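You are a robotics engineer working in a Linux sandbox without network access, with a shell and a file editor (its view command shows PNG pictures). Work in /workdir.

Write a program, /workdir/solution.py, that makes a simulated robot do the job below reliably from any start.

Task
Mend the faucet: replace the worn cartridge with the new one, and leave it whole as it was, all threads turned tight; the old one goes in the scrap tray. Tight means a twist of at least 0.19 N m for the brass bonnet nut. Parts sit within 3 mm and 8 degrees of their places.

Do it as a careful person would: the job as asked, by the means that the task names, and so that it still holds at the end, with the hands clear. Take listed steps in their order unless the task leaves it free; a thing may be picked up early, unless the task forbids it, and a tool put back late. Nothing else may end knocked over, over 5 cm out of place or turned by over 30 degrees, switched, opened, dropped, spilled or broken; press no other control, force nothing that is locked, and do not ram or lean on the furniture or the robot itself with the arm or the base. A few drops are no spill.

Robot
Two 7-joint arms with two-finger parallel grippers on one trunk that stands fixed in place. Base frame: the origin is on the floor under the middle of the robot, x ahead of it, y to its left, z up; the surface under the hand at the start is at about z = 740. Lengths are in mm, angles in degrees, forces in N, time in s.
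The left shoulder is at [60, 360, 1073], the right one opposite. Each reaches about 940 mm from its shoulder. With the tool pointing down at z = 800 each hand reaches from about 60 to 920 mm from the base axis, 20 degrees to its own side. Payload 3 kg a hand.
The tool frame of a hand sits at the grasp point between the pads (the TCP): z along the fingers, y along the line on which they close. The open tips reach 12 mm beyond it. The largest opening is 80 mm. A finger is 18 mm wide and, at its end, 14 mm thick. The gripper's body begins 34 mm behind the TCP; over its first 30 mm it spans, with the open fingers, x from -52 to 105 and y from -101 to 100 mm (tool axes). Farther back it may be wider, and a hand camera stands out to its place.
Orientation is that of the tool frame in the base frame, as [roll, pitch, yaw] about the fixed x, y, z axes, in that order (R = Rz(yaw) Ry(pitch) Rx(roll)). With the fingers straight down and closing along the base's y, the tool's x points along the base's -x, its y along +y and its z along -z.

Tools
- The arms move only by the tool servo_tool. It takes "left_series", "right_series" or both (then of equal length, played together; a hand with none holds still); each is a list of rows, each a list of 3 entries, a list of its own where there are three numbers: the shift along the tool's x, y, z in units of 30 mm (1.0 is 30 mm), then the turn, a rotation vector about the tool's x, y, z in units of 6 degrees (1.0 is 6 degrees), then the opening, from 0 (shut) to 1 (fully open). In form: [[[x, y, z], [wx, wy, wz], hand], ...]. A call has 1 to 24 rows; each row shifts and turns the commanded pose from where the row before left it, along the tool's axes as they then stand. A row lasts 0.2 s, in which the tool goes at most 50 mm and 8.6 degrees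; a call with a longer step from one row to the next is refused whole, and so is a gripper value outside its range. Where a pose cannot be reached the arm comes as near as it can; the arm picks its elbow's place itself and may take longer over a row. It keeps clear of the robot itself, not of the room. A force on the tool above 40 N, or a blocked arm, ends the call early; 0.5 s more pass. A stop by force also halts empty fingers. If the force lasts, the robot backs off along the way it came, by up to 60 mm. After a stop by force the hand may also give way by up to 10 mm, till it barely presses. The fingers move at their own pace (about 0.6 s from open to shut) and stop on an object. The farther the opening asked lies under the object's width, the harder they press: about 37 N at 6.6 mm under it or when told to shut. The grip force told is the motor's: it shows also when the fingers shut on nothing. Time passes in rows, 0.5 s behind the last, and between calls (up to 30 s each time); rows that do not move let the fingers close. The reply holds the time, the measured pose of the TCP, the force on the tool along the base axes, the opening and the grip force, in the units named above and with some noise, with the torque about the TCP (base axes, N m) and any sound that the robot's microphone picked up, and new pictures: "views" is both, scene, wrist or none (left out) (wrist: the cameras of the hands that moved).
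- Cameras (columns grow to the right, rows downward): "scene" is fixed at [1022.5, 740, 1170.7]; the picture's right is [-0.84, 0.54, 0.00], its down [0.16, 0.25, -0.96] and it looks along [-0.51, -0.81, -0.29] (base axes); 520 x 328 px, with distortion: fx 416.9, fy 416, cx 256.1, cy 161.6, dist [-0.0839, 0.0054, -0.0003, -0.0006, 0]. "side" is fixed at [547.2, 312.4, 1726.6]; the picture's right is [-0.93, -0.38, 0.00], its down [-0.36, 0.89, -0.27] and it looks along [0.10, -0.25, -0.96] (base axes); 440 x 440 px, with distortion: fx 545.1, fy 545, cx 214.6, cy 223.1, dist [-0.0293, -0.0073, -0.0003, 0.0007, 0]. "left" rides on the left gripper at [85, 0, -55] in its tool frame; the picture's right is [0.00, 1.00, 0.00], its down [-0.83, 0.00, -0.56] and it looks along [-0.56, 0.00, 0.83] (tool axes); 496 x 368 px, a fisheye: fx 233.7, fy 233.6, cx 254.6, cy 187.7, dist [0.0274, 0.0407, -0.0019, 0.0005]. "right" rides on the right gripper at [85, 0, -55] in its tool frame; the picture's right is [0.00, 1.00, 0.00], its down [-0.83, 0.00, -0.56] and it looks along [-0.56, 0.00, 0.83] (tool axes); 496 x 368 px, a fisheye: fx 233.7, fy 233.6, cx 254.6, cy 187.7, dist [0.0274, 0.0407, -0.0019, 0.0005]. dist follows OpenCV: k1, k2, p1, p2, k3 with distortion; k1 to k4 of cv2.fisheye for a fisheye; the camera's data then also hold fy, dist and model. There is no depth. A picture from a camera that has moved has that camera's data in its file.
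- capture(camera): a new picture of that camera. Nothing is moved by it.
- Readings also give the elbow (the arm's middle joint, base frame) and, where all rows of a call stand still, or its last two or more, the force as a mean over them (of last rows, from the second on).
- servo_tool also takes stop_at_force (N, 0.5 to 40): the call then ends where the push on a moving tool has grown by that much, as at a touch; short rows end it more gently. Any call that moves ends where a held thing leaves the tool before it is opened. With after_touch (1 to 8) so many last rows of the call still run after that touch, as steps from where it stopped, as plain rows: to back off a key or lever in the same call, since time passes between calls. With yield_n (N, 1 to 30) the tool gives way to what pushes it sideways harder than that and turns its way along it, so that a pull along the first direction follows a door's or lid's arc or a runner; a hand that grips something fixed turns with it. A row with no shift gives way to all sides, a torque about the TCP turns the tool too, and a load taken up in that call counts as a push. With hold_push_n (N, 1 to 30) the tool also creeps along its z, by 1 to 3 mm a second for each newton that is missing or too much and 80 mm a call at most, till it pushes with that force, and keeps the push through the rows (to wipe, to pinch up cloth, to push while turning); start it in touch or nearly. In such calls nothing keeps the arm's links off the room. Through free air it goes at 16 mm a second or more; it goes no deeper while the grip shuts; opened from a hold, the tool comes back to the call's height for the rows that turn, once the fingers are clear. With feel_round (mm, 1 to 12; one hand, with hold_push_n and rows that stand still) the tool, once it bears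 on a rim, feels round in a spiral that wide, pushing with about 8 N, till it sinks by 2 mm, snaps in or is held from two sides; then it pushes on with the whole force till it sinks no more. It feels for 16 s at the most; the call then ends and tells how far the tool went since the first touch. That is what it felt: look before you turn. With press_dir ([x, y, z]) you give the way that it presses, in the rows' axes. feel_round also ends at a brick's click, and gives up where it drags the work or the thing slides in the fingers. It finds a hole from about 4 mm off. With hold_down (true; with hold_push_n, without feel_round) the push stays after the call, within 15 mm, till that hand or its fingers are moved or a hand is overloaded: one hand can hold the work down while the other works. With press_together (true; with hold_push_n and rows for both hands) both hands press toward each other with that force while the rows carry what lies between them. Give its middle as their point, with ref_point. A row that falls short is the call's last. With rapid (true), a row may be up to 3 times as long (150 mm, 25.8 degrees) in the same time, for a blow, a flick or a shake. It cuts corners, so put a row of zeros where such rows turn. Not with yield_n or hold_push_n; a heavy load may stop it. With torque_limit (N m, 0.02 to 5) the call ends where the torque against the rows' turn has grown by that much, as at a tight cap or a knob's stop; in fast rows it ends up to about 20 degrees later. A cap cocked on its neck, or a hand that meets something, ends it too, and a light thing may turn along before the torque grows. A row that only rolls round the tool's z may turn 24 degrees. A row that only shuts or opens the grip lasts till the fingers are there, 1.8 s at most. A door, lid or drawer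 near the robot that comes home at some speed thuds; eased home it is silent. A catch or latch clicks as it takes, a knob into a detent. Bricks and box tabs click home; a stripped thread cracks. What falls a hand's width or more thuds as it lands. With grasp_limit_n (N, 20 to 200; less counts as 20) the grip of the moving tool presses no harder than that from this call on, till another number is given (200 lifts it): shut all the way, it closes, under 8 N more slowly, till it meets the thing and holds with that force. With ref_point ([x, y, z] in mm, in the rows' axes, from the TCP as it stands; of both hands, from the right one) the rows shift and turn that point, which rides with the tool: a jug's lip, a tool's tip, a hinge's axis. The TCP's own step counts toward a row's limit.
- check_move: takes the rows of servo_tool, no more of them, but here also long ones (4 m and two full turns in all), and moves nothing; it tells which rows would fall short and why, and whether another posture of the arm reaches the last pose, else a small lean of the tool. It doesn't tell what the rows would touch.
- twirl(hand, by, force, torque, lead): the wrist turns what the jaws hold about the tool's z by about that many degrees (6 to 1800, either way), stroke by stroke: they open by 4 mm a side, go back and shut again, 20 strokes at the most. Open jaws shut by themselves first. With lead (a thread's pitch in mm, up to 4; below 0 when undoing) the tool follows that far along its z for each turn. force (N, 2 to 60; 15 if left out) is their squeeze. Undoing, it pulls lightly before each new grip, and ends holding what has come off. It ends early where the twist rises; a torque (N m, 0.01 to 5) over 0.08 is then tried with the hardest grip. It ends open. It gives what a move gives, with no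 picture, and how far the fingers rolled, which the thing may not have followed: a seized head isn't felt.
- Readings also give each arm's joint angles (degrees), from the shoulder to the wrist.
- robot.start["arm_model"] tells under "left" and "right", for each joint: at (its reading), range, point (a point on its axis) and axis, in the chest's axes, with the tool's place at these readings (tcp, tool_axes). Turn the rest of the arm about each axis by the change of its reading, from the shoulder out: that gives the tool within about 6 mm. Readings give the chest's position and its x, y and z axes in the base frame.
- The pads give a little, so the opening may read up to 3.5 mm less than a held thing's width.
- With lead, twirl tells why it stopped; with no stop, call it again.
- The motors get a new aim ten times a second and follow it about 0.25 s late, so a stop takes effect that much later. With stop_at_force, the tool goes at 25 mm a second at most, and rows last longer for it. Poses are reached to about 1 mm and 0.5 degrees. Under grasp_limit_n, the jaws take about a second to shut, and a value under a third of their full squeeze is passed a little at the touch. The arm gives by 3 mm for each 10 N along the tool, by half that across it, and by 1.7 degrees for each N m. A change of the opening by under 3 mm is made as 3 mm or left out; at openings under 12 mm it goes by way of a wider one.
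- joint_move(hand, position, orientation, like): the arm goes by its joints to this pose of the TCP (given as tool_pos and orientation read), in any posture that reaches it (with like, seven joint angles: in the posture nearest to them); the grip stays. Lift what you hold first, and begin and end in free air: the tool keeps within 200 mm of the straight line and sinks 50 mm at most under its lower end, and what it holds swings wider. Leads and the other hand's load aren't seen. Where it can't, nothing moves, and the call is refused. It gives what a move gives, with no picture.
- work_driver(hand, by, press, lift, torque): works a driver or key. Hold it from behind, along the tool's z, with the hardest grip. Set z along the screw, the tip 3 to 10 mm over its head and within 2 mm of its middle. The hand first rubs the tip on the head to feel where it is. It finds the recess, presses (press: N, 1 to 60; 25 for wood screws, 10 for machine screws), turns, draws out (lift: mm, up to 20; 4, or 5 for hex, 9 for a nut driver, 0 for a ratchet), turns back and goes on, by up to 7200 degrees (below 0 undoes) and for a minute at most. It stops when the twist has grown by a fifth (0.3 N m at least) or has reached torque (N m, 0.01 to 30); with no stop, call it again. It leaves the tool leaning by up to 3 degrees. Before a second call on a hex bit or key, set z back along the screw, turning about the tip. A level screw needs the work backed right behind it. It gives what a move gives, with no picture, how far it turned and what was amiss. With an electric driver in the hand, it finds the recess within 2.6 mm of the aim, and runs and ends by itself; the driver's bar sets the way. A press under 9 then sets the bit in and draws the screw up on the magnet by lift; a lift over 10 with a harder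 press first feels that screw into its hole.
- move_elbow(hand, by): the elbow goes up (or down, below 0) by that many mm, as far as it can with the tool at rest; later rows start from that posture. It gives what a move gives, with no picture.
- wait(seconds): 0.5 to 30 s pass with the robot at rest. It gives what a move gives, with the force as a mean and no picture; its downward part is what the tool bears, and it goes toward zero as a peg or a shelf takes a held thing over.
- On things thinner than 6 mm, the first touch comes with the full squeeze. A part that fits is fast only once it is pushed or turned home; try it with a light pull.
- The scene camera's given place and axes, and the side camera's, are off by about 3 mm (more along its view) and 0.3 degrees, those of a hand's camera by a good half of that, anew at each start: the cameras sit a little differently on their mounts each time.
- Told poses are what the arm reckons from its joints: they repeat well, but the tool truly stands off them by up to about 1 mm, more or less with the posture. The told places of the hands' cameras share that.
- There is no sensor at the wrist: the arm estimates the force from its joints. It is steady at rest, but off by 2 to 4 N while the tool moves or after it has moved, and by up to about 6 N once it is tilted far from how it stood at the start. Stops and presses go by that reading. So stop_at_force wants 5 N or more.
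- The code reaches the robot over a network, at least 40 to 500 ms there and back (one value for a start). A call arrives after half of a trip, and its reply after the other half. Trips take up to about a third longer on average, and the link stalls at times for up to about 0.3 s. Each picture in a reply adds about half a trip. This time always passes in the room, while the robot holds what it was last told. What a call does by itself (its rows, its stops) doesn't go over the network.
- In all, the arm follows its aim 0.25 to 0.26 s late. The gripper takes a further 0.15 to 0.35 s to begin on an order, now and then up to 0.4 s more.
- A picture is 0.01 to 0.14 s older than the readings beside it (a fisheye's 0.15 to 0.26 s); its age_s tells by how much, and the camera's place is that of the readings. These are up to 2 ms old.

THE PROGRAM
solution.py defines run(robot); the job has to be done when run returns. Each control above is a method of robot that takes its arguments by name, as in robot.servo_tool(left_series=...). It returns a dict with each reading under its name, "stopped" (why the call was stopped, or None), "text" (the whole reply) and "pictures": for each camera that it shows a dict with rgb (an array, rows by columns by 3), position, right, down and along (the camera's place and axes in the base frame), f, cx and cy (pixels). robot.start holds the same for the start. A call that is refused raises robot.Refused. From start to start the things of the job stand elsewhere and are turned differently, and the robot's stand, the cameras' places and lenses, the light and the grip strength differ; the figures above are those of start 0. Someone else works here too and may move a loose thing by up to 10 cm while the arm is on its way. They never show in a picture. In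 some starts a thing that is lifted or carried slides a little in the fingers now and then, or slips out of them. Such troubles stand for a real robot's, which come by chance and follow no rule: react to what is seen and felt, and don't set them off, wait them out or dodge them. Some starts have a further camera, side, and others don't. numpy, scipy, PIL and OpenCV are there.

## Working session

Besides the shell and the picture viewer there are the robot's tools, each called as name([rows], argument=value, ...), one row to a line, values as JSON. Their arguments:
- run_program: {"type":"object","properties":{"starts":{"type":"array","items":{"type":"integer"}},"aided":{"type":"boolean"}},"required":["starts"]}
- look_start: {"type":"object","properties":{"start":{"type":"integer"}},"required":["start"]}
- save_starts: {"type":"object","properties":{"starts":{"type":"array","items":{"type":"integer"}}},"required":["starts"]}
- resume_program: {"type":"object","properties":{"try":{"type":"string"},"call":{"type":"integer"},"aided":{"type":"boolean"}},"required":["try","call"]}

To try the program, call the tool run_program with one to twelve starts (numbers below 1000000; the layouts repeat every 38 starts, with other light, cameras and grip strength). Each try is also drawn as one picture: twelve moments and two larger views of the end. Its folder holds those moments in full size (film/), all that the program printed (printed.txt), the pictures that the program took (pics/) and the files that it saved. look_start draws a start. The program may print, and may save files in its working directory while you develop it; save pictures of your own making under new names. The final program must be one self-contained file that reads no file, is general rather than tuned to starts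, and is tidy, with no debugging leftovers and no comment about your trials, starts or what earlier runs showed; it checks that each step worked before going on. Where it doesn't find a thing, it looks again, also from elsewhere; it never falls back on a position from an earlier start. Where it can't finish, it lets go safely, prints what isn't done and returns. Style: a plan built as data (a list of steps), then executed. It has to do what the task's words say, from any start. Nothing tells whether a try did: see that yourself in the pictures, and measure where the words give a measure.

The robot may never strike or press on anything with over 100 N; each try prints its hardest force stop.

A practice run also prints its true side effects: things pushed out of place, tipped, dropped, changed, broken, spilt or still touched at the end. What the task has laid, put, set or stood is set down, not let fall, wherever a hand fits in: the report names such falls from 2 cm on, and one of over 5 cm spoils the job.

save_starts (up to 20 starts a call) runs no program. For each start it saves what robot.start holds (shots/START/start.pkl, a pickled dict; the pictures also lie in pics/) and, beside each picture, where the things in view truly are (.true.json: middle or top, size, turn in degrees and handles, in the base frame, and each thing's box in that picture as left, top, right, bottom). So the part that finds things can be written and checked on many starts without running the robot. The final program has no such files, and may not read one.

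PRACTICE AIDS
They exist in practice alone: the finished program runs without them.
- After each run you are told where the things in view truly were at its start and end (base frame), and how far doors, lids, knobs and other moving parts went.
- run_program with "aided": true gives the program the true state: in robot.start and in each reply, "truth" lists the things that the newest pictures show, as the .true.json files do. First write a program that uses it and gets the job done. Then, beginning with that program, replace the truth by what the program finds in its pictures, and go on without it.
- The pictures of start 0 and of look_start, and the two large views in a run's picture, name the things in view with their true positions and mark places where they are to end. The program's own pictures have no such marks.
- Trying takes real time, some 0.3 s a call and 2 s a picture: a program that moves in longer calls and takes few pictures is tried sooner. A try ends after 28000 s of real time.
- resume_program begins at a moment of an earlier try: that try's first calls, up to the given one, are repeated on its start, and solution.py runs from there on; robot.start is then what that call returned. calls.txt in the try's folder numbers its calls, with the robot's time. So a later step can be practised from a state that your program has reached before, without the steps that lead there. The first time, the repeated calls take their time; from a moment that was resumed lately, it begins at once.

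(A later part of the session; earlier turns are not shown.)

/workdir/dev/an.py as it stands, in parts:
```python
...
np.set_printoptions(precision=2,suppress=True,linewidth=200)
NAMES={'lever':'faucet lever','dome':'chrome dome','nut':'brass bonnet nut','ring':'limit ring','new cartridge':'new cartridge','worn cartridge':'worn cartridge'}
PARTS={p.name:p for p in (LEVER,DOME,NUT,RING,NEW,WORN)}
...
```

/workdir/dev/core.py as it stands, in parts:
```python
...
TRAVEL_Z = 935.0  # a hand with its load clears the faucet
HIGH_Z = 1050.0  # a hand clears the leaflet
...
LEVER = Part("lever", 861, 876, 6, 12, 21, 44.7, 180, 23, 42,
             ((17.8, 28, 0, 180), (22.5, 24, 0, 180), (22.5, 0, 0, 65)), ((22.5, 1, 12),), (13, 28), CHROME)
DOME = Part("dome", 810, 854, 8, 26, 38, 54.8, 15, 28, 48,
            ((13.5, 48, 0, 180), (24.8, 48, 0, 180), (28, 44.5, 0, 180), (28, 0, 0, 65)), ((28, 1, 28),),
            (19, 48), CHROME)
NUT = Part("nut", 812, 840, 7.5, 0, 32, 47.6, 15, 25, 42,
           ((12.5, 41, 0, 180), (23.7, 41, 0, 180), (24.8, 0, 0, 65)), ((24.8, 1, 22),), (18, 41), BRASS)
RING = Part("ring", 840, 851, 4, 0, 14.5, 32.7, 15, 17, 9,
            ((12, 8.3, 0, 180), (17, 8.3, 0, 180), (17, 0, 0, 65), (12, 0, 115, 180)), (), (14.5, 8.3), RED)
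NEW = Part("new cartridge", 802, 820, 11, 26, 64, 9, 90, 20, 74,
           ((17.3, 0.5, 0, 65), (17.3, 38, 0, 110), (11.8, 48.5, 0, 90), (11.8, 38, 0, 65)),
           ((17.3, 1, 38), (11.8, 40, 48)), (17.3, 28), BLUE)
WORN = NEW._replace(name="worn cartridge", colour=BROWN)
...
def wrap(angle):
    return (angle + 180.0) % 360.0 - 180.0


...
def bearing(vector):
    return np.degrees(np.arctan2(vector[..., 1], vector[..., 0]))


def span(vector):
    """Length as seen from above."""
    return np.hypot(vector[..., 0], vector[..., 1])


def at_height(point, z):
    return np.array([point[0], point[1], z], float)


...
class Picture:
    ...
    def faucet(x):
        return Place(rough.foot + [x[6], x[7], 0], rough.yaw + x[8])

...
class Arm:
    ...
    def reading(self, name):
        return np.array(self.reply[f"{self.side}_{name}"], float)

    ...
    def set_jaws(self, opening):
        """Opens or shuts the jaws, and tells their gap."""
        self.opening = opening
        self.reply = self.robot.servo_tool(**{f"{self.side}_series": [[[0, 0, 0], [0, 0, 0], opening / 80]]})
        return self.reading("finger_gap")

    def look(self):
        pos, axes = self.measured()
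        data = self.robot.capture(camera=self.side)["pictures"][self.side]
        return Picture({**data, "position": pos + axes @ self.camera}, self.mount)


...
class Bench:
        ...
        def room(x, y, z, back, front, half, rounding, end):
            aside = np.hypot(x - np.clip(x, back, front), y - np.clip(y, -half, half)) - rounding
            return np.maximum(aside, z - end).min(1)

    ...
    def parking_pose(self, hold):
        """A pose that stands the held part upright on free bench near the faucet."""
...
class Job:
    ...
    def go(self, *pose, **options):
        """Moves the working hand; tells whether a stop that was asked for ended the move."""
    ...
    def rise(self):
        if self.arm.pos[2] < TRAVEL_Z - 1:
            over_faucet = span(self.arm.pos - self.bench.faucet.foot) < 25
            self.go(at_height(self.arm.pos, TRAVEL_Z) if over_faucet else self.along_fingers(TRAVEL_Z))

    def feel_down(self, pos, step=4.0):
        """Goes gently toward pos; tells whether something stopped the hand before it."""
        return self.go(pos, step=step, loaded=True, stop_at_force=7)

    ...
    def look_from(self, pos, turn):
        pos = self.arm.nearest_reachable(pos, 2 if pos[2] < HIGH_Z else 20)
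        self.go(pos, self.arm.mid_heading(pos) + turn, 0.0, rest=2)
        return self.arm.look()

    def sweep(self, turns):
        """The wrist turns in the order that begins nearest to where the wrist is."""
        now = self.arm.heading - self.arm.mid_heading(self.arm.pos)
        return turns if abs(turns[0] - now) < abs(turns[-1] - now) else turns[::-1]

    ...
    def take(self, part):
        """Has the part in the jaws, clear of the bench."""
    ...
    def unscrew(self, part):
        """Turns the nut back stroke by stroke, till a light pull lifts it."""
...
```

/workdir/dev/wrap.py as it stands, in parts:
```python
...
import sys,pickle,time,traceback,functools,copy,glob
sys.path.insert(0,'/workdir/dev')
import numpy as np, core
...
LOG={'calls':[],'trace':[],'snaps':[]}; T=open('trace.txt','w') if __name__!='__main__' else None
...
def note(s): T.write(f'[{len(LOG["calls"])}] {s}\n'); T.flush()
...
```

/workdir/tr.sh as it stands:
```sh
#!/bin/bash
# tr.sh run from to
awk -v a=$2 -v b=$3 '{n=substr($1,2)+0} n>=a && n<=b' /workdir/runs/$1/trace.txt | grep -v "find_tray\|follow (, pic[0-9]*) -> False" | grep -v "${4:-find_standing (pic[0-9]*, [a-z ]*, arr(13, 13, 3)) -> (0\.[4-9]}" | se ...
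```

View /workdir/view/a.png

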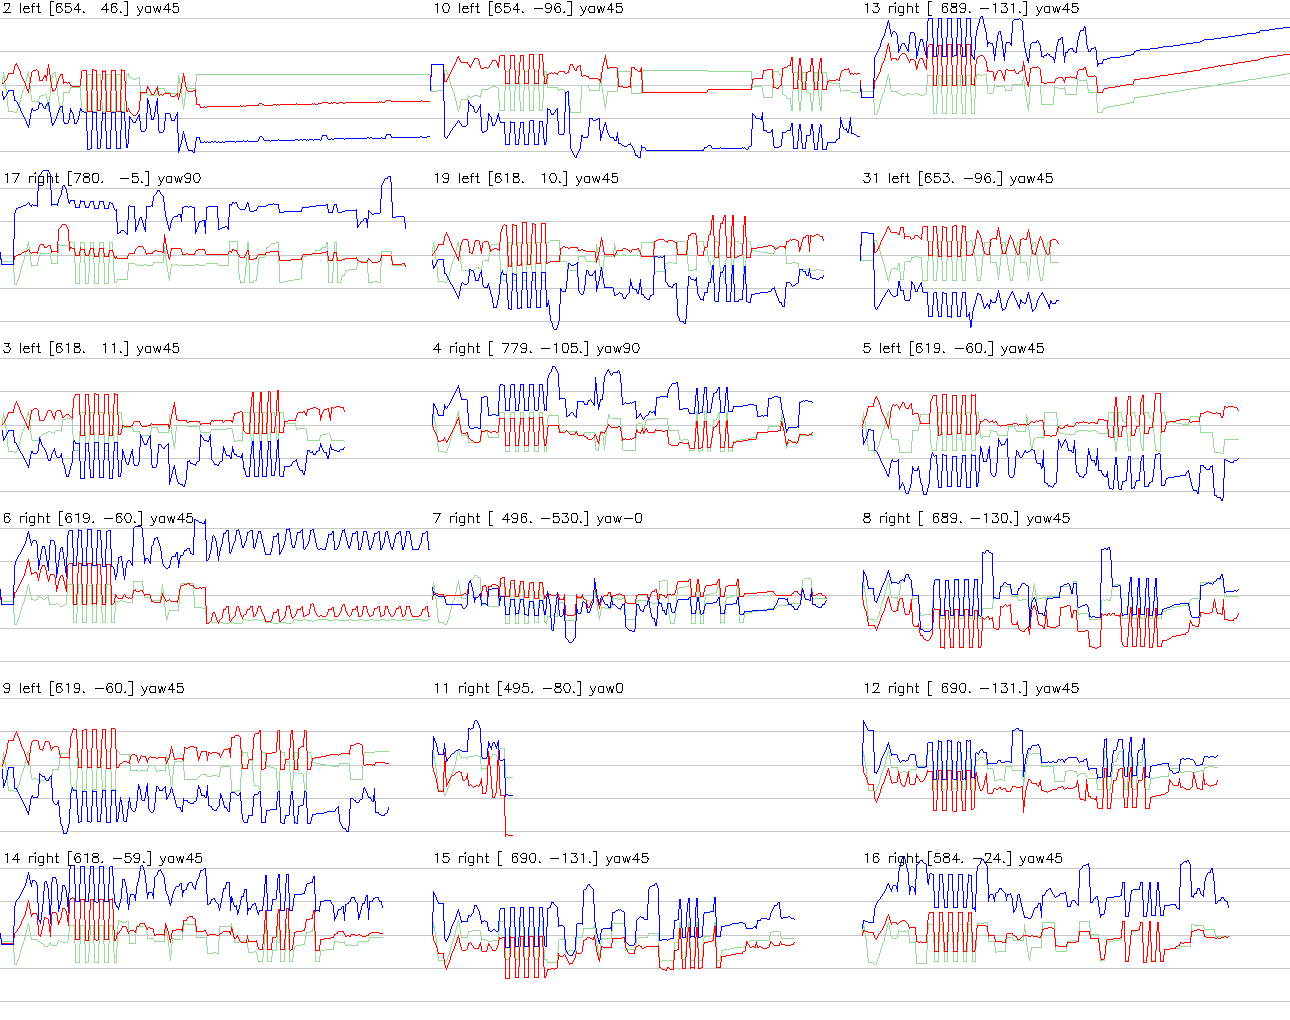

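```bash
cd /workdir; ./tr.sh 031_start4 135 150 xx | cut -c1-150; echo; ./tr.sh 031_start14 183 205 xx| cut -c1-150; echo; ./tr.sh 031_start8 170 186 | cut -c1-150; echo;  ./tr.sh 031_start6 110 122 | cut -c1-150;  ./tr.sh 031_start6 162 190 | cut -c1-150
```

```text
[135]    mv1 t265.5 [633.8, -78.4, 807.7] [179.9, -0.1, -100.0] F[-0.7, 0.1, 1.1] Tz-0.03 g25.0   
[136]    mv3 t267.0 [634.0, -77.7, 858.0] [179.9, -0.1, -100.0] F[-0.5, 0.2, -0.4] Tz-0.13 g25.0   
[137] find_standing (pic137, worn cartridge) -> (0.60, [633.65 -77.34 744.  ])
[137] STEP push in the new cartridge
[137] > lower_onto_faucet (, new cartridge)
[137] > take (, new cartridge)
[138]    mv3 t269.0 [633.7, -78.5, 934.3] [179.9, -0.1, -100.0] F[-1.1, -1.0, 0.6] Tz-0.12 g32.0   
[138] > read_yaw (, new cartridge)
[139]    mv17 t273.3 [739.0, 57.7, 934.8] [-179.7, -0.2, 6.6] F[-0.7, -0.3, -0.1] Tz-0.1 g32.0   
[140] find_standing (pic140, new cartridge) -> (0.55, [738.35  56.59 740.  ])
[140] find_standing (pic140, lever) -> (0.24, [ 707.65 -249.05  740.  ])
[140] find_standing (pic140, lever) -> (0.25, [ 591.36 -255.18  740.  ])
[140] find_standing (pic140, dome) -> (0.00, None)
[140] find_standing (pic140, dome) -> (0.24, [ 744.47 -183.95  740.  ])
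[140] find_standing (pic140, nut) -> (0.74, [634.75  62.07 740.  ])
[140] find_standing (pic140, ring) -> (0.34, [ 623.34 -215.72  740.  ])
[140] find_standing (pic140, worn cartridge) -> (0.42, [632.25 -79.31 744.  ])
[140] find_standing (pic140, new cartridge) -> (0.32, [732.05  55.51 740.  ])
[140] PRINT While trying to push in the new cartridge: the new cartridge is not where it should be.
[140] > search (, new cartridge)
[141]    mv7 t276.7 [778.1, -105.5, 935.2] [179.7, -0.2, 4.6] F[-0.8, 0.1, 0.2] Tz0.04 g32.0   
[142] find_standing (pic142, new cartridge) -> (0.18, [660.86 206.19 740.  ])
[143]    mv19 t282.1 [778.9, -105.3, 935.5] [179.8, 0.1, -115.4] F[0.2, -0.4, -0.4] Tz-0.05 g32.0   
[144] find_standing (pic144, new cartridge) -> (0.51, [738.34  57.59 740.  ])
[145]    mv1 t283.8 [778.9, -105.4, 935.4] [179.8, 0.1, -115.4] F[0.2, -0.4, -0.4] Tz-0.07 g32.0   
[145] STEP push in the new cartridge
[145] > lower_onto_faucet (, new cartridge)
[145] > take (, new cartridge)
[145] > read_yaw (, new cartridge)
[146]    mv19 t288.5 [738.7, 58.3, 933.8] [179.8, 0.0, 6.4] F[0.0, -1.2, 0.1] Tz-0.04 g32.0   
[147] find_standing (pic147, lever) -> (0.28, [ 707.59 -248.28  740.  ])
[147] find_standing (pic147, lever) -> (0.30, [ 738.48 -201.2   740.  ])
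[147] find_standing (pic147, dome) -> (0.00, None)
[147] find_standing (pic147, dome) -> (0.23, [ 748.31 -164.41  757.  ])
[147] find_standing (pic147, nut) -> (0.71, [635.08  62.42 740.  ])
[147] find_standing (pic147, ring) -> (0.34, [ 623.47 -215.01  740.  ])
[147] find_standing (pic147, worn cartridge) -> (0.38, [632.56 -78.51 744.  ])
[147] find_standing (pic147, new cartridge) -> (0.51, [738.41  56.85 740.  ])
[147] find_standing (pic147, new cartridge) -> (0.34, [732.23  55.88 740.  ])
[148]    mv17 t293.9 [738.3, 57.3, 935.2] [180.0, -0.1, -103.4] F[0.5, 0.8, 0.0] Tz-0.01 g32.0   
[149] find_standing (pic149, nut) -> (0.63, [634.73  61.69 740.  ])
[149] find_standing (pic149, new cartridge) -> (0.68, [738.76  56.67 740.  ])
[149] follow (, pic149) -> True
[149] find_standing (pic149, new cartridge) -> (0.68, [738.75  56.68 740.  ])
[150]    mv17 t298.8 [738.8, 57.9, 935.0] [-180.0, 0.1, 146.4] F[-0.4, -0.6, -0.8] Tz-0.11 g32.0   

[183]    mv1 t308.4 [617.9, -59.1, 935.1] [-179.9, -10.0, -30.4] F[1.0, -0.6, 0.3] Tz0.09 g70.4   
[183] best_pose (, nut, 15) -> ([425.36 -11.34 772.  ], -10.25, 0.00)
[184]    mv23 t313.6 [425.2, -10.9, 935.1] [-179.9, 0.0, 169.8] F[0.6, -0.5, -0.5] Tz0.29 g70.4   
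[185] find_standing (pic185, lever) -> (0.46, [461.51 -95.9  740.  ])
[185] find_standing (pic185, dome) -> (0.34, [ 546.33 -178.45  740.  ])
[185] find_standing (pic185, nut) -> (0.57, [427.18 -11.77 740.  ])
[185] find_standing (pic185, worn cartridge) -> (0.38, [609.05 114.41 744.  ])
[186]    mv3 t315.0 [425.0, -11.1, 846.8] [-179.9, -0.1, 169.9] F[0.5, 0.4, 0.4] Tz0.06 g70.4   
[187]    mv10 t317.6 [425.9, -11.4, 808.1] [-179.9, 0.0, 169.9] F[0.3, 0.5, 1.1] Tz0.19 g70.4 {'saf': 7}  
[188] find_standing (pic188, nut) -> (0.75, [427.21 -11.72 740.  ])
[189]    mv1 t318.6 [428.0, -12.3, 808.2] [-179.9, -0.1, 169.9] F[0.3, 0.7, 0.3] Tz0.05 g70.4   
[190]    mv9 t321.0 [427.8, -11.8, 772.3] [-179.9, -0.1, 169.9] F[-0.4, -0.5, -1.1] Tz0.24 g70.4 {'saf': 7}  
[190] > grip (, nut)
[191]    mv1 t322.6 [427.2, -12.1, 772.3] [-179.9, -0.1, 169.5] F[-0.9, -0.5, -0.7] Tz0.12 g0.0   
[192]    mv1 t324.0 [427.2, -12.1, 772.3] [-179.9, -0.1, 169.5] F[-0.8, -0.4, -0.7] Tz0.13 g70.6   
[192] PRINT While trying to put the nut back: the nut did not come between the jaws.
[192] > search (, nut)
[193]    mv5 t325.5 [426.8, -12.3, 935.5] [179.9, 0.1, 169.5] F[0.5, -0.9, 0.0] Tz-0.01 g70.6   
[194]    mv8 t327.7 [618.6, -59.7, 934.2] [179.9, 0.0, 133.3] F[-0.4, 0.3, -0.3] Tz0.0 g70.6   
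[195] find_standing (pic195, nut) -> (0.00, None)
[196]    mv18 t332.1 [618.5, -59.5, 935.5] [-179.9, 0.3, -106.7] F[1.5, 0.7, 0.2] Tz0.1 g70.6   
[197] find_standing (pic197, nut) -> (0.82, [385.28  -7.82 740.  ])
[198]    mv1 t333.1 [618.5, -58.7, 935.2] [179.9, -0.1, -106.8] F[1.1, 0.7, 0.2] Tz0.09 g70.6   
[198] STEP put the nut back
[198] > lower_onto_faucet (, nut)
[198] > take (, nut)
[198] best_pose (, nut, 15) -> ([385.28  -7.82 772.  ], 90.00, 0.00)
[199]    mv8 t335.3 [384.5, -7.5, 935.1] [179.9, -0.3, -90.0] F[0.4, -0.1, 0.9] Tz0.09 g70.6   
[200] find_standing (pic200, lever) -> (0.56, [461.12 -95.13 740.  ])
[200] find_standing (pic200, worn cartridge) -> (0.57, [608.88 114.37 744.  ])
[200] find_standing (pic200, nut) -> (0.65, [384.92  -7.94 740.  ])
[201]    mv3 t336.8 [385.3, -8.0, 847.6] [179.9, 0.2, -90.0] F[0.5, 0.3, 0.3] Tz0.17 g70.6   
[202]    mv10 t339.3 [385.6, -7.9, 807.9] [179.8, 0.2, -90.0] F[-0.1, 0.6, 0.5] Tz0.15 g70.6 {'saf': 7}  
[203] find_standing (pic203, lever) -> (0.56, [461.74 -95.53 740.  ])
[203] find_standing (pic203, nut) -> (0.81, [385.91  -8.02 740.  ])
[204]    mv1 t340.4 [385.6, -8.0, 808.0] [179.8, 0.2, -90.0] F[-0.2, 0.7, 0.6] Tz0.19 g70.6   
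[205]    mv9 t342.8 [386.4, -7.7, 772.0] [-179.9, -0.1, -90.1] F[0.2, 0.1, 0.4] Tz0.11 g70.6 {'saf': 7}  
[205] > grip (, nut)

[170]    mv3 t318.0 [821.1, -202.2, 847.8] [-180.0, 0.0, 149.9] F[-0.2, -2.0, -0.2] Tz-0.18 g56.0   
[171]    mv18 t322.4 [820.9, -201.4, 774.9] [-180.0, 0.0, 149.9] F[-0.8, 0.2, -0.2] Tz-0.07 g56.0 {'saf': 7}  
[173]    mv1 t323.9 [819.9, -202.1, 775.1] [-180.0, 0.0, 149.9] F[-0.6, 0.9, 0.2] Tz-0.06 g56.0   
[174]    mv6 t325.9 [820.1, -202.6, 754.7] [-180.0, 0.0, 149.9] F[0.6, 1.1, 1.3] Tz-0.01 g56.0 {'saf': 7}  
[174] > grip (, ring)
[175]    mv1 t327.7 [820.1, -202.7, 754.9] [-180.0, 0.0, 149.9] F[0.5, 1.1, 1.4] Tz-0.03 g33.2   
[176]    mv6 t329.8 [820.0, -202.8, 934.1] [-179.9, -0.1, 149.9] F[0.1, 1.4, -1.4] Tz-0.16 g33.2   
[177]    mv14 t331.7 [760.5, -170.0, 935.4] [-180.0, 0.3, -169.3] F[1.4, -0.3, 0.2] Tz-0.11 g0.0  STOP row 6 : the held thing left the tool; the comma
[177] PRINT While trying to put the ring back: the ring slipped out of the jaws.
[178]    mv1 t333.4 [760.4, -170.0, 935.5] [-179.9, 0.4, -169.3] F[0.6, 0.9, 0.5] Tz-0.11 g80.0   
[178] > search (, ring)
[179]    mv11 t336.4 [688.7, -130.3, 934.5] [179.8, 0.0, 125.1] F[-0.9, 1.2, -1.5] Tz-0.08 g80.0   
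[180] find_standing (pic180, ring) -> (0.80, [ 770.59 -176.85  740.  ])
[181]    mv1 t338.0 [688.4, -129.6, 934.7] [-179.7, 0.1, 125.1] F[1.2, -0.6, -1.0] Tz-0.08 g80.0   
[181] STEP put the ring back
[181] > lower_onto_faucet (, ring)
[181] > take (, ring)
[181] best_pose (, ring, 15) -> ([ 770.59 -176.85  754.5 ], 150.00, 0.00)
[182]    mv24 t343.6 [758.7, -170.3, 935.4] [-180.0, 0.0, -59.2] F[-0.1, 0.8, -1.9] Tz-0.11 g56.0   
[183]    mv5 t345.4 [770.9, -177.4, 935.1] [180.0, 0.0, -30.1] F[-0.9, 0.1, -0.8] Tz-0.08 g56.0   
[184] find_standing (pic184, lever) -> (0.38, [ 495.36 -105.17  740.  ])
[185]    mv3 t347.3 [770.7, -176.0, 847.4] [180.0, 0.0, -30.2] F[0.5, 1.1, -0.6] Tz-0.06 g56.0   
[186]    mv18 t351.6 [770.0, -176.5, 775.2] [-180.0, 0.0, -29.7] F[0.1, -0.7, 0.1] Tz-0.06 g56.0 {'saf': 7}  

[110]    mv10 t186.3 [619.2, -60.4, 868.2] [-180.0, -0.1, -105.2] F[-0.7, -1.3, -1.4] Tz-0.19 g32.5   
[111]    mv2 t187.2 [619.9, -60.3, 934.3] [-180.0, -0.1, -105.1] F[-0.9, 0.6, -1.9] Tz-0.22 g32.5   
[111] > set_down (, )
[111] best_pose (, ring, 28) -> ([691.41 119.85 754.5 ], -45.06, 0.00)
[112]    mv18 t191.4 [690.7, 119.9, 935.3] [179.9, -0.1, 135.4] F[0.0, -2.2, 0.9] Tz-0.07 g32.5   
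[113] find_standing (pic113, lever) -> (0.25, [ 573.61 -211.06  740.  ])
[113] find_standing (pic113, lever) -> (0.34, [ 614.43 -175.98  740.  ])
[113] find_standing (pic113, nut) -> (0.36, [428.21 -71.35 740.  ])
[113] find_held (pic113, Hold(ring,[ -0.   -0.  -14.5],p0.0,y-30.0), [690.7 119.9 935.3]) -> (0.62, [  0.84   0.31 -15.19], -2.26) 0.5s
[113] Hold(ring,[  0.84   0.31 -15.19],p-2.3,y-30.0)
[114]    mv3 t193.8 [691.1, 119.8, 850.3] [179.8, -0.1, 134.9] F[-0.5, -0.8, 0.7] Tz-0.04 g32.5   
[115]    mv23 t198.9 [691.1, 120.1, 760.3] [179.8, -0.1, 134.9] F[-2.1, -1.7, 0.4] Tz-0.03 g32.5 {'saf': 7}  
[116]    mv8 t200.7 [691.3, 120.3, 754.6] [179.9, -0.1, 134.9] F[-1.3, -0.4, 1.3] Tz-0.07 g32.5 {'saf': 7} STOP row 6 : force 
[116] > release (, [692.53 119.54 740.  ])
[117]    mv1 t201.7 [691.2, 120.3, 754.5] [179.9, -0.1, 134.9] F[-1.6, -0.3, 0.9] Tz-0.08 g48.6   
[118]    mv3 t202.8 [691.7, 120.0, 804.7] [179.9, -0.1, 134.9] F[-2.4, -0.2, 0.0] Tz-0.16 g48.6   
[119] find_standing (pic119, ring) -> (0.80, [692.35 120.24 740.  ])
[119] STEP put the worn cartridge in the tray
[119] > take (, worn cartridge)
[120]    mv4 t204.3 [691.3, 119.7, 935.0] [180.0, -0.1, 134.9] F[0.3, -1.0, 0.2] Tz-0.19 g48.6   
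[121]    mv13 t207.5 [618.4, -60.2, 935.1] [-179.9, 0.0, -134.7] F[-1.1, 1.1, 0.9] Tz-0.27 g31.5   
[122]    mv2 t208.4 [619.5, -59.3, 872.4] [-179.9, 0.0, -135.3] F[0.0, -0.7, 1.3] Tz-0.05 g31.5   
[162]    mv1 t272.8 [618.8, -59.4, 934.2] [-179.9, 1.0, 135.2] F[-1.2, 0.7, 0.9] Tz-0.17 g55.9   
[162] best_pose (, ring, 15) -> ([692.12 120.33 758.5 ], 134.94, -24.00)
[163]    mv24 t278.3 [635.4, 167.3, 935.5] [-179.6, -23.2, -52.5] F[-2.7, -2.0, 0.3] Tz-0.13 g55.9   
[164]    mv2 t279.3 [635.9, 176.3, 935.2] [-179.9, -24.2, -45.2] F[-1.2, -1.5, -1.3] Tz-0.17 g55.9   
[165] find_standing (pic165, lever) -> (0.17, [ 564.15 -216.9   740.  ])
[165] find_standing (pic165, lever) -> (0.40, [ 602.44 -122.92  757.  ])
[165] find_standing (pic165, dome) -> (0.39, [ 512.6  -143.76  740.  ])
[166]    mv3 t281.1 [665.3, 148.1, 847.3] [-179.7, -23.9, -44.9] F[-2.9, -2.7, 0.1] Tz0.0 g55.9   
[167]    mv20 t285.6 [686.7, 126.0, 775.9] [-179.8, -23.8, -45.4] F[-3.1, -0.9, 1.2] Tz-0.29 g55.9 {'saf': 7}  
[169]    mv1 t286.6 [685.6, 126.1, 775.7] [-179.8, -23.9, -45.3] F[-2.3, -1.2, 1.3] Tz-0.21 g55.9   
[170]    mv5 t288.2 [690.5, 121.0, 759.3] [179.9, -24.2, -45.2] F[-1.9, 0.0, 1.2] Tz-0.04 g55.9 {'saf': 7}  
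[170] > grip (, ring)
[171]    mv1 t289.8 [690.5, 120.9, 759.2] [179.8, -24.2, -45.2] F[-1.9, -0.2, 1.1] Tz-0.03 g32.2   
[172]    mv6 t291.6 [635.3, 176.4, 935.0] [179.8, -24.2, -45.1] F[-1.9, -1.9, -1.0] Tz-0.24 g32.2   
[172] > set_down (, )
[172] best_pose (, ring, 28) -> ([679.41 203.85 754.5 ], 224.94, -24.00)
[173]    mv13 t294.8 [622.7, 147.5, 935.5] [-179.9, -24.0, 44.8] F[-2.2, -0.3, 0.6] Tz-0.17 g32.2   
[174] find_held (pic174, Hold(ring,[ -0.   -0.  -14.5],p-24.0,y-210.0), [622.7 147.5 935.5]) -> (0.56, [ -1.12  -0.08 -18.28], -23.06) 0.6s
[174] Hold(ring,[ -1.12  -0.08 -18.28],p-23.1,y-210.0)
[174] best_pose (, ring, 28) -> ([678.67 203.   758.28], 224.94, -23.06)
[175]    mv2 t296.7 [625.5, 149.9, 935.1] [-180.0, -23.3, 45.3] F[-2.2, -1.4, 0.7] Tz0.07 g32.2   
[176] find_standing (pic176, worn cartridge) -> (0.33, [561.16 102.2  744.  ])
[176] find_held (pic176, Hold(ring,[ -1.12  -0.08 -18.28],p-23.1,y-210.0), [625.5 149.9 935.1]) -> (0.60, [ -1.09  -0.04 -18.27], -22.94) 0.5s
[176] Hold(ring,[ -1.09  -0.04 -18.27],p-22.9,y-210.0)
[177]    mv3 t298.6 [650.4, 176.0, 850.0] [-179.9, -23.0, 44.7] F[-2.7, -2.1, 0.0] Tz-0.18 g32.2   
[178]    mv24 t303.9 [677.3, 200.9, 763.2] [-179.9, -22.9, 44.7] F[-3.4, -1.7, 1.6] Tz0.04 g32.2 {'saf': 7}  
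[179]    mv9 t305.9 [679.6, 203.6, 759.2] [-179.9, -23.3, 44.8] F[-2.0, -1.2, 2.6] Tz-0.11 g32.2 {'saf': 7} STOP row 7 : force 
[179] > release (, [680.41 204.5  740.  ])
[180]    mv1 t306.9 [678.5, 202.6, 758.1] [-179.9, -23.3, 44.8] F[-2.9, -0.5, 0.2] Tz-0.26 g49.1   
[181]    mv3 t308.0 [663.8, 187.7, 808.6] [180.0, -23.0, 44.7] F[-3.1, 0.2, 0.7] Tz-0.11 g49.1   
[182] find_standing (pic182, ring) -> (0.82, [679.4  203.62 740.  ])
[182] > take (, ring)
[183]    mv4 t309.6 [625.2, 149.9, 934.4] [179.9, -23.0, 45.3] F[-1.8, -1.3, -0.3] Tz0.02 g56.2   
[183] best_pose (, ring, 15) -> ([679.4  203.62 757.17], 224.94, -16.00)
[184]    mv2 t310.6 [643.3, 167.1, 934.6] [180.0, -16.1, 44.9] F[-3.2, -0.8, 0.8] Tz-0.14 g56.2   
[186]    mv3 t312.2 [661.1, 185.4, 846.8] [-179.9, -16.0, 45.0] F[-2.4, -1.7, 1.0] Tz-0.14 g56.2   
[187]    mv19 t316.6 [675.5, 200.1, 775.6] [-179.9, -16.0, 44.9] F[-3.8, -0.8, 1.5] Tz-0.14 g56.2 {'saf': 7}  
[189]    mv1 t317.6 [676.9, 199.8, 775.8] [-179.9, -16.1, 44.9] F[-4.2, -0.6, 2.2] Tz-0.03 g56.2   
[190]    mv5 t319.1 [679.2, 203.7, 757.9] [-179.9, -16.0, 45.0] F[-2.4, -2.4, 0.8] Tz-0.06 g56.2 {'saf': 7}  
[190] > grip (, ring)
```

```bash
cd /workdir; cat > dev/dropper.py <<'E'
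import sys; sys.path.insert(0,'/workdir/dev')
import wrap, core, numpy as np
from core import *
NAMES={'lever':'faucet lever','dome':'chrome dome','nut':'brass bonnet nut','ring':'limit ring','new cartridge':'new cartridge','worn cartridge':'worn cartridge'}
def truth(job,part):
    for t in job.arm.reply.get('truth') or []:
        if t['name']==NAMES[part.name] and 'centre' in t: return t
def rng(job): return np.random.default_rng(int(abs(job.bench.faucet.foot[0]*1e4+job.bench.faucet.yaw*1e3))+len(wrap.LOG['calls']))
def drop(job,part):
    if part is NUT: job.unscrew(part)
    job.take(part); R=rng(job)
    tcp,h,l=job.bench.parking_pose(job.hold); tcp=tcp+0.15*(job.bench.faucet.foot-tcp)
    lean=R.choice([0,-40,-65,-65]); arm=job.arm
    h=bearing(tcp-arm.shoulder)-arm.sign*R.uniform(90,130) if lean else h
    z=900 if lean else 935
    job.go(at_height(tcp,935),h,0.); job.go(at_height(tcp,z),h,float(lean)); job.hold=None; arm.set_jaws(80)
    job.go(at_height(tcp,935),h,0.); arm.look(); t=truth(job,part); wrap.note(f'DROP {part.name} lean {lean} at {tcp} -> {t}')
    if t: job.bench.room[span(job.bench.spots-np.array(t['centre']))<60]=0; job.bench.room=np.minimum(job.bench.room,span(job.bench.spots-np.array(t['centre']))-30); job.fallen=getattr(job,'fallen',{})|{part:t}
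def photos(job):
    c=job.bench.faucet.foot
    for turn in job.sweep((-120,0,120)): job.look_from(at_height(c,HIGH_Z),turn)
    for part,t in job.fallen.items():
        if t['centre'][2]<700: continue
        wrap.note('PHOTO '+part.name)
        for turn in job.sweep((-110,0,110)): job.look_from(at_height(np.array(t['centre'])+rng(job).normal(0,8,3),TRAVEL_Z),turn)
def probe(job):
    arm=job.arm; job.rise(); b=job.bench
    i=np.argmax(np.minimum(b.room,70)+np.minimum(np.min([span(b.spots-p.foot) for p in b.places.values()],0),200)/2-span(b.spots-arm.shoulder)/20); s=b.spots[i]; arm.set_jaws(50)
    wrap.note(f'spot {s} room {b.room[i]}')
    h=bearing(s-arm.shoulder)-arm.sign*100
    job.go(at_height(s,935),h,0.); job.go(at_height(s,810))
    for lean in (30,38,46,-50,-58,-66,-74):
        job.go(at_height(s,810),h,float(lean)); job.feel_down(at_height(s,745),step=2.5); wrap.note(f'PROBE {lean} {arm.reading("tool_pos")[2]-740} {arm.reading("joint angles")} {arm.reply["stopped"]}'); job.go(at_height(s,810))
    job.go(None,h,0.); job.rise()
E
cat > solution.py <<'E'
import sys; sys.path.insert(0,'/workdir/dev')
import wrap,dropper
from core import *
def run(robot): wrap.run(robot,steps=1,extra=[('drop',dropper.drop,p) for p in (NEW,LEVER,DOME,NUT,RING,WORN)]+[('photos',dropper.photos)])
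E
```

```text
(no output)
```

run_program(starts=[0,1,5,9,12,20,21,22,24,33], aided=true)

```text
start 0: the program crashed; ended at 0 s after 0 calls; force stops 0; side effects: none; picture: runs/032_start0/film.png
truly, at the start (base frame, mm): new cartridge middle [454.0, -26.0, 777.0], turned 97.0 degrees; faucet lever middle [644.0, -35.0, 879.0], turned -135.0 degrees; chrome dome middle [619.0, -60.0, 834.0], turned -135.0 degrees; scrap tray top [601.0, 104.0, 744.0], turned -153.0 degrees; scrap tray middle [601.0, 104.0, 752.0], turned -153.0 degrees; faucet leaflet middle [849.0, -96.0, 873.0], turned -134.0 degrees; blue liner tile middle [745.0, 250.0, 748.0], turned -45.0 degrees; green tile middle [764.0, 320.0, 745.0], turned -135.0 degrees
truly, at the end (base frame, mm): new cartridge middle [454.0, -26.0, 777.0], turned 97.0 degrees; faucet lever middle [644.0, -35.0, 879.0], turned -135.0 degrees; chrome dome middle [619.0, -60.0, 834.0], turned -135.0 degrees; scrap tray top [601.0, 104.0, 744.0], turned -153.0 degrees; scrap tray middle [601.0, 104.0, 752.0], turned -153.0 degrees; faucet leaflet middle [849.0, -96.0, 873.0], turned -134.0 degrees; blue liner tile middle [745.0, 250.0, 748.0], turned -45.0 degrees; green tile middle [764.0, 320.0, 745.0], turned -135.0 degrees
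Traceback (most recent call last):
  File "solution.py", line 4, in run
    def run(robot): wrap.run(robot,steps=1,extra=[('drop',dropper.drop,p) for p in (NEW,LEVER,DOME,NUT,RING,WORN)]+[('photos',dropper.photos)])
                    ^^^^^^^^
AttributeError: 'function' object has no attribute 'run'

start 1: the program crashed; ended at 0 s after 0 calls; force stops 0; side effects: none; picture: runs/032_start1/film.png
truly, at the start (base frame, mm): new cartridge middle [675.0, -82.0, 777.0], turned 163.0 degrees; faucet lever middle [780.0, -70.0, 879.0], turned -90.0 degrees; chrome dome middle [780.0, -105.0, 834.0], turned -90.0 degrees; scrap tray top [734.0, 60.0, 744.0], turned -58.0 degrees; blue liner tile middle [650.0, 204.0, 748.0], turned 0.0 degrees; green tile middle [614.0, 267.0, 745.0], turned -90.0 degrees; patterned tile middle [693.0, 267.0, 745.0], turned 90.0 degrees; scrap tray middle [734.0, 60.0, 752.0], turned -58.0 degrees; green tile middle [614.0, 346.0, 745.0], turned -90.0 degrees; blue liner tile middle [785.0, 204.0, 748.0], turned 0.0 degrees; patterned tile middle [693.0, 346.0, 745.0], turned -90.0 degrees; long white tile middle [798.0, 267.0, 745.0], turned 0.0 degrees; long white tile middle [798.0, 346.0, 745.0], turned 0.0 degrees
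truly, at the end (base frame, mm): new cartridge middle [675.0, -82.0, 777.0], turned 163.0 degrees; faucet lever middle [780.0, -70.0, 879.0], turned -90.0 degrees; chrome dome middle [780.0, -105.0, 834.0], turned -90.0 degrees; scrap tray top [734.0, 60.0, 744.0], turned -58.0 degrees; blue liner tile middle [650.0, 204.0, 748.0], turned 0.0 degrees; green tile middle [614.0, 267.0, 745.0], turned -90.0 degrees; patterned tile middle [693.0, 267.0, 745.0], turned 90.0 degrees; scrap tray middle [734.0, 60.0, 752.0], turned -58.0 degrees; green tile middle [614.0, 346.0, 745.0], turned -90.0 degrees; blue liner tile middle [785.0, 204.0, 748.0], turned 0.0 degrees; patterned tile middle [693.0, 346.0, 745.0], turned -90.0 degrees; long white tile middle [798.0, 267.0, 745.0], turned 0.0 degrees; long white tile middle [798.0, 346.0, 745.0], turned 0.0 degrees
Traceback (most recent call last):
  File "solution.py", line 4, in run
    def run(robot): wrap.run(robot,steps=1,extra=[('drop',dropper.drop,p) for p in (NEW,LEVER,DOME,NUT,RING,WORN)]+[('photos',dropper.photos)])
                    ^^^^^^^^
AttributeError: 'function' object has no attribute 'run'

start 5: the program crashed; ended at 0 s after 0 calls; force stops 0; side effects: none; picture: runs/032_start5/film.png
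truly, at the start (base frame, mm): new cartridge middle [437.0, 3.0, 777.0], turned 56.0 degrees; faucet lever middle [644.0, -35.0, 879.0], turned -135.0 degrees; chrome dome middle [619.0, -60.0, 834.0], turned -135.0 degrees; scrap tray top [661.0, 122.0, 744.0], turned -168.0 degrees; scrap tray middle [661.0, 122.0, 752.0], turned -168.0 degrees; blue liner tile middle [745.0, 250.0, 748.0], turned -45.0 degrees; faucet leaflet middle [912.0, -207.0, 873.0], turned -124.0 degrees; green tile middle [764.0, 320.0, 745.0], turned -135.0 degrees
truly, at the end (base frame, mm): new cartridge middle [437.0, 3.0, 777.0], turned 56.0 degrees; faucet lever middle [644.0, -35.0, 879.0], turned -135.0 degrees; chrome dome middle [619.0, -60.0, 834.0], turned -135.0 degrees; scrap tray top [661.0, 122.0, 744.0], turned -168.0 degrees; scrap tray middle [661.0, 122.0, 752.0], turned -168.0 degrees; blue liner tile middle [745.0, 250.0, 748.0], turned -45.0 degrees; faucet leaflet middle [912.0, -207.0, 873.0], turned -124.0 degrees; green tile middle [764.0, 320.0, 745.0], turned -135.0 degrees
Traceback (most recent call last):
  File "solution.py", line 4, in run
    def run(robot): wrap.run(robot,steps=1,extra=[('drop',dropper.drop,p) for p in (NEW,LEVER,DOME,NUT,RING,WORN)]+[('photos',dropper.photos)])
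                    ^^^^^^^^
AttributeError: 'function' object has no attribute 'run'

start 9: the program crashed; ended at 0 s after 0 calls; force stops 0; side effects: none; picture: runs/032_start9/film.png
truly, at the start (base frame, mm): new cartridge middle [510.0, -20.0, 777.0], turned -27.0 degrees; faucet lever middle [644.0, -35.0, 879.0], turned -135.0 degrees; chrome dome middle [619.0, -60.0, 834.0], turned -135.0 degrees; scrap tray top [717.0, 122.0, 744.0], turned -132.0 degrees; blue liner tile middle [745.0, 250.0, 748.0], turned -45.0 degrees; scrap tray middle [717.0, 122.0, 752.0], turned -132.0 degrees; green tile middle [764.0, 320.0, 745.0], turned -135.0 degrees; patterned tile middle [820.0, 264.0, 745.0], turned 45.0 degrees; green tile middle [820.0, 376.0, 745.0], turned -135.0 degrees; blue liner tile middle [841.0, 155.0, 748.0], turned -45.0 degrees
truly, at the end (base frame, mm): new cartridge middle [510.0, -20.0, 777.0], turned -27.0 degrees; faucet lever middle [644.0, -35.0, 879.0], turned -135.0 degrees; chrome dome middle [619.0, -60.0, 834.0], turned -135.0 degrees; scrap tray top [717.0, 122.0, 744.0], turned -132.0 degrees; blue liner tile middle [745.0, 250.0, 748.0], turned -45.0 degrees; scrap tray middle [717.0, 122.0, 752.0], turned -132.0 degrees; green tile middle [764.0, 320.0, 745.0], turned -135.0 degrees; patterned tile middle [820.0, 264.0, 745.0], turned 45.0 degrees; green tile middle [820.0, 376.0, 745.0], turned -135.0 degrees; blue liner tile middle [841.0, 155.0, 748.0], turned -45.0 degrees
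Traceback (most recent call last):
  File "solution.py", line 4, in run
    def run(robot): wrap.run(robot,steps=1,extra=[('drop',dropper.drop,p) for p in (NEW,LEVER,DOME,NUT,RING,WORN)]+[('photos',dropper.photos)])
                    ^^^^^^^^
AttributeError: 'function' object has no attribute 'run'

start 12: the program crashed; ended at 0 s after 0 calls; force stops 0; side effects: none; picture: runs/032_start12/film.png
truly, at the start (base frame, mm): new cartridge middle [597.0, -69.0, 777.0], turned 156.0 degrees; faucet lever middle [714.0, -106.0, 879.0], turned -135.0 degrees; chrome dome middle [689.0, -131.0, 834.0], turned -135.0 degrees; scrap tray top [700.0, 50.0, 744.0], turned -131.0 degrees; scrap tray middle [700.0, 50.0, 752.0], turned -131.0 degrees
truly, at the end (base frame, mm): new cartridge middle [597.0, -69.0, 777.0], turned 156.0 degrees; faucet lever middle [714.0, -106.0, 879.0], turned -135.0 degrees; chrome dome middle [689.0, -131.0, 834.0], turned -135.0 degrees; scrap tray top [700.0, 50.0, 744.0], turned -131.0 degrees; scrap tray middle [700.0, 50.0, 752.0], turned -131.0 degrees
Traceback (most recent call last):
  File "solution.py", line 4, in run
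    def run(robot): wrap.run(robot,steps=1,extra=[('drop',dropper.drop,p) for p in (NEW,LEVER,DOME,NUT,RING,WORN)]+[('photos',dropper.photos)])
                    ^^^^^^^^
AttributeError: 'function' object has no attribute 'run'

start 20: the program crashed; ended at 0 s after 0 calls; force stops 0; side effects: none; picture: runs/032_start20/film.png
truly, at the start (base frame, mm): new cartridge middle [750.0, 11.0, 777.0], turned 42.0 degrees; faucet lever middle [780.0, -70.0, 879.0], turned -90.0 degrees; chrome dome middle [780.0, -105.0, 834.0], turned -90.0 degrees; scrap tray top [638.0, 17.0, 744.0], turned -55.0 degrees; blue liner tile middle [650.0, 204.0, 748.0], turned 0.0 degrees; green tile middle [614.0, 267.0, 745.0], turned -90.0 degrees; patterned tile middle [693.0, 267.0, 745.0], turned 90.0 degrees; scrap tray middle [638.0, 17.0, 752.0], turned -55.0 degrees; green tile middle [614.0, 346.0, 745.0], turned -90.0 degrees; blue liner tile middle [785.0, 204.0, 748.0], turned 0.0 degrees; patterned tile middle [693.0, 346.0, 745.0], turned -90.0 degrees; long white tile middle [798.0, 267.0, 745.0], turned 0.0 degrees; long white tile middle [798.0, 346.0, 745.0], turned 0.0 degrees
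truly, at the end (base frame, mm): new cartridge middle [750.0, 11.0, 777.0], turned 42.0 degrees; faucet lever middle [780.0, -70.0, 879.0], turned -90.0 degrees; chrome dome middle [780.0, -105.0, 834.0], turned -90.0 degrees; scrap tray top [638.0, 17.0, 744.0], turned -55.0 degrees; blue liner tile middle [650.0, 204.0, 748.0], turned 0.0 degrees; green tile middle [614.0, 267.0, 745.0], turned -90.0 degrees; patterned tile middle [693.0, 267.0, 745.0], turned 90.0 degrees; scrap tray middle [638.0, 17.0, 752.0], turned -55.0 degrees; green tile middle [614.0, 346.0, 745.0], turned -90.0 degrees; blue liner tile middle [785.0, 204.0, 748.0], turned 0.0 degrees; patterned tile middle [693.0, 346.0, 745.0], turned -90.0 degrees; long white tile middle [798.0, 267.0, 745.0], turned 0.0 degrees; long white tile middle [798.0, 346.0, 745.0], turned 0.0 degrees
Traceback (most recent call last):
  File "solution.py", line 4, in run
    def run(robot): wrap.run(robot,steps=1,extra=[('drop',dropper.drop,p) for p in (NEW,LEVER,DOME,NUT,RING,WORN)]+[('photos',dropper.photos)])
                    ^^^^^^^^
AttributeError: 'function' object has no attribute 'run'

start 21: the program crashed; ended at 0 s after 0 calls; force stops 0; side effects: none; picture: runs/032_start21/film.png
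truly, at the start (base frame, mm): new cartridge middle [525.0, -183.0, 777.0], turned -38.0 degrees; faucet lever middle [714.0, -106.0, 879.0], turned -135.0 degrees; chrome dome middle [689.0, -131.0, 834.0], turned -135.0 degrees; scrap tray top [665.0, 14.0, 744.0], turned -141.0 degrees; scrap tray middle [665.0, 14.0, 752.0], turned -141.0 degrees; blue liner tile middle [816.0, 180.0, 748.0], turned -45.0 degrees; green tile middle [835.0, 250.0, 745.0], turned -135.0 degrees; patterned tile middle [891.0, 194.0, 745.0], turned 45.0 degrees; blue liner tile middle [911.0, 84.0, 748.0], turned -45.0 degrees; green tile middle [891.0, 305.0, 745.0], turned -135.0 degrees; long white tile middle [965.0, 119.0, 745.0], turned -45.0 degrees; patterned tile middle [947.0, 250.0, 745.0], turned -135.0 degrees
truly, at the end (base frame, mm): new cartridge middle [525.0, -183.0, 777.0], turned -38.0 degrees; faucet lever middle [714.0, -106.0, 879.0], turned -135.0 degrees; chrome dome middle [689.0, -131.0, 834.0], turned -135.0 degrees; scrap tray top [665.0, 14.0, 744.0], turned -141.0 degrees; scrap tray middle [665.0, 14.0, 752.0], turned -141.0 degrees; blue liner tile middle [816.0, 180.0, 748.0], turned -45.0 degrees; green tile middle [835.0, 250.0, 745.0], turned -135.0 degrees; patterned tile middle [891.0, 194.0, 745.0], turned 45.0 degrees; blue liner tile middle [911.0, 84.0, 748.0], turned -45.0 degrees; green tile middle [891.0, 305.0, 745.0], turned -135.0 degrees; long white tile middle [965.0, 119.0, 745.0], turned -45.0 degrees; patterned tile middle [947.0, 250.0, 745.0], turned -135.0 degrees
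Traceback (most recent call last):
  File "solution.py", line 4, in run
    def run(robot): wrap.run(robot,steps=1,extra=[('drop',dropper.drop,p) for p in (NEW,LEVER,DOME,NUT,RING,WORN)]+[('photos',dropper.photos)])
                    ^^^^^^^^
AttributeError: 'function' object has no attribute 'run'

start 22: the program crashed; ended at 0 s after 0 calls; force stops 0; side effects: none; picture: runs/032_start22/film.png
truly, at the start (base frame, mm): new cartridge middle [455.0, -47.0, 777.0], turned 11.0 degrees; faucet lever middle [608.0, 0.0, 879.0], turned -135.0 degrees; chrome dome middle [583.0, -25.0, 834.0], turned -135.0 degrees; scrap tray top [631.0, 186.0, 744.0], turned -118.0 degrees; scrap tray middle [631.0, 186.0, 752.0], turned -118.0 degrees; blue liner tile middle [710.0, 286.0, 748.0], turned -45.0 degrees; green tile middle [729.0, 356.0, 745.0], turned -135.0 degrees
truly, at the end (base frame, mm): new cartridge middle [455.0, -47.0, 777.0], turned 11.0 degrees; faucet lever middle [608.0, 0.0, 879.0], turned -135.0 degrees; chrome dome middle [583.0, -25.0, 834.0], turned -135.0 degrees; scrap tray top [631.0, 186.0, 744.0], turned -118.0 degrees; scrap tray middle [631.0, 186.0, 752.0], turned -118.0 degrees; blue liner tile middle [710.0, 286.0, 748.0], turned -45.0 degrees; green tile middle [729.0, 356.0, 745.0], turned -135.0 degrees
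Traceback (most recent call last):
  File "solution.py", line 4, in run
    def run(robot): wrap.run(robot,steps=1,extra=[('drop',dropper.drop,p) for p in (NEW,LEVER,DOME,NUT,RING,WORN)]+[('photos',dropper.photos)])
                    ^^^^^^^^
AttributeError: 'function' object has no attribute 'run'

start 24: the program crashed; ended at 0 s after 0 calls; force stops 0; side effects: none; picture: runs/032_start24/film.png
truly, at the start (base frame, mm): new cartridge middle [627.0, -86.0, 777.0], turned 8.0 degrees; faucet lever middle [644.0, 36.0, 879.0], turned -135.0 degrees; chrome dome middle [619.0, 11.0, 834.0], turned -135.0 degrees; scrap tray top [582.0, 153.0, 744.0], turned -112.0 degrees; scrap tray middle [582.0, 153.0, 752.0], turned -112.0 degrees
truly, at the end (base frame, mm): new cartridge middle [627.0, -86.0, 777.0], turned 8.0 degrees; faucet lever middle [644.0, 36.0, 879.0], turned -135.0 degrees; chrome dome middle [619.0, 11.0, 834.0], turned -135.0 degrees; scrap tray top [582.0, 153.0, 744.0], turned -112.0 degrees; scrap tray middle [582.0, 153.0, 752.0], turned -112.0 degrees
Traceback (most recent call last):
  File "solution.py", line 4, in run
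    def run(robot): wrap.run(robot,steps=1,extra=[('drop',dropper.drop,p) for p in (NEW,LEVER,DOME,NUT,RING,WORN)]+[('photos',dropper.photos)])
                    ^^^^^^^^
AttributeError: 'function' object has no attribute 'run'

start 33: the program crashed; ended at 0 s after 0 calls; force stops 0; side effects: none; picture: runs/032_start33/film.png
truly, at the start (base frame, mm): new cartridge middle [663.0, 117.0, 777.0], turned -134.0 degrees; faucet lever middle [644.0, -35.0, 879.0], turned -135.0 degrees; chrome dome middle [619.0, -60.0, 834.0], turned -135.0 degrees; scrap tray top [525.0, 69.0, 744.0], turned -130.0 degrees; scrap tray middle [525.0, 69.0, 752.0], turned -130.0 degrees; blue liner tile middle [745.0, 250.0, 748.0], turned -45.0 degrees; green tile middle [764.0, 320.0, 745.0], turned -135.0 degrees
truly, at the end (base frame, mm): new cartridge middle [663.0, 117.0, 777.0], turned -134.0 degrees; faucet lever middle [644.0, -35.0, 879.0], turned -135.0 degrees; chrome dome middle [619.0, -60.0, 834.0], turned -135.0 degrees; scrap tray top [525.0, 69.0, 744.0], turned -130.0 degrees; scrap tray middle [525.0, 69.0, 752.0], turned -130.0 degrees; blue liner tile middle [745.0, 250.0, 748.0], turned -45.0 degrees; green tile middle [764.0, 320.0, 745.0], turned -135.0 degrees
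Traceback (most recent call last):
  File "solution.py", line 4, in run
    def run(robot): wrap.run(robot,steps=1,extra=[('drop',dropper.drop,p) for p in (NEW,LEVER,DOME,NUT,RING,WORN)]+[('photos',dropper.photos)])
                    ^^^^^^^^
AttributeError: 'function' object has no attribute 'run'
```

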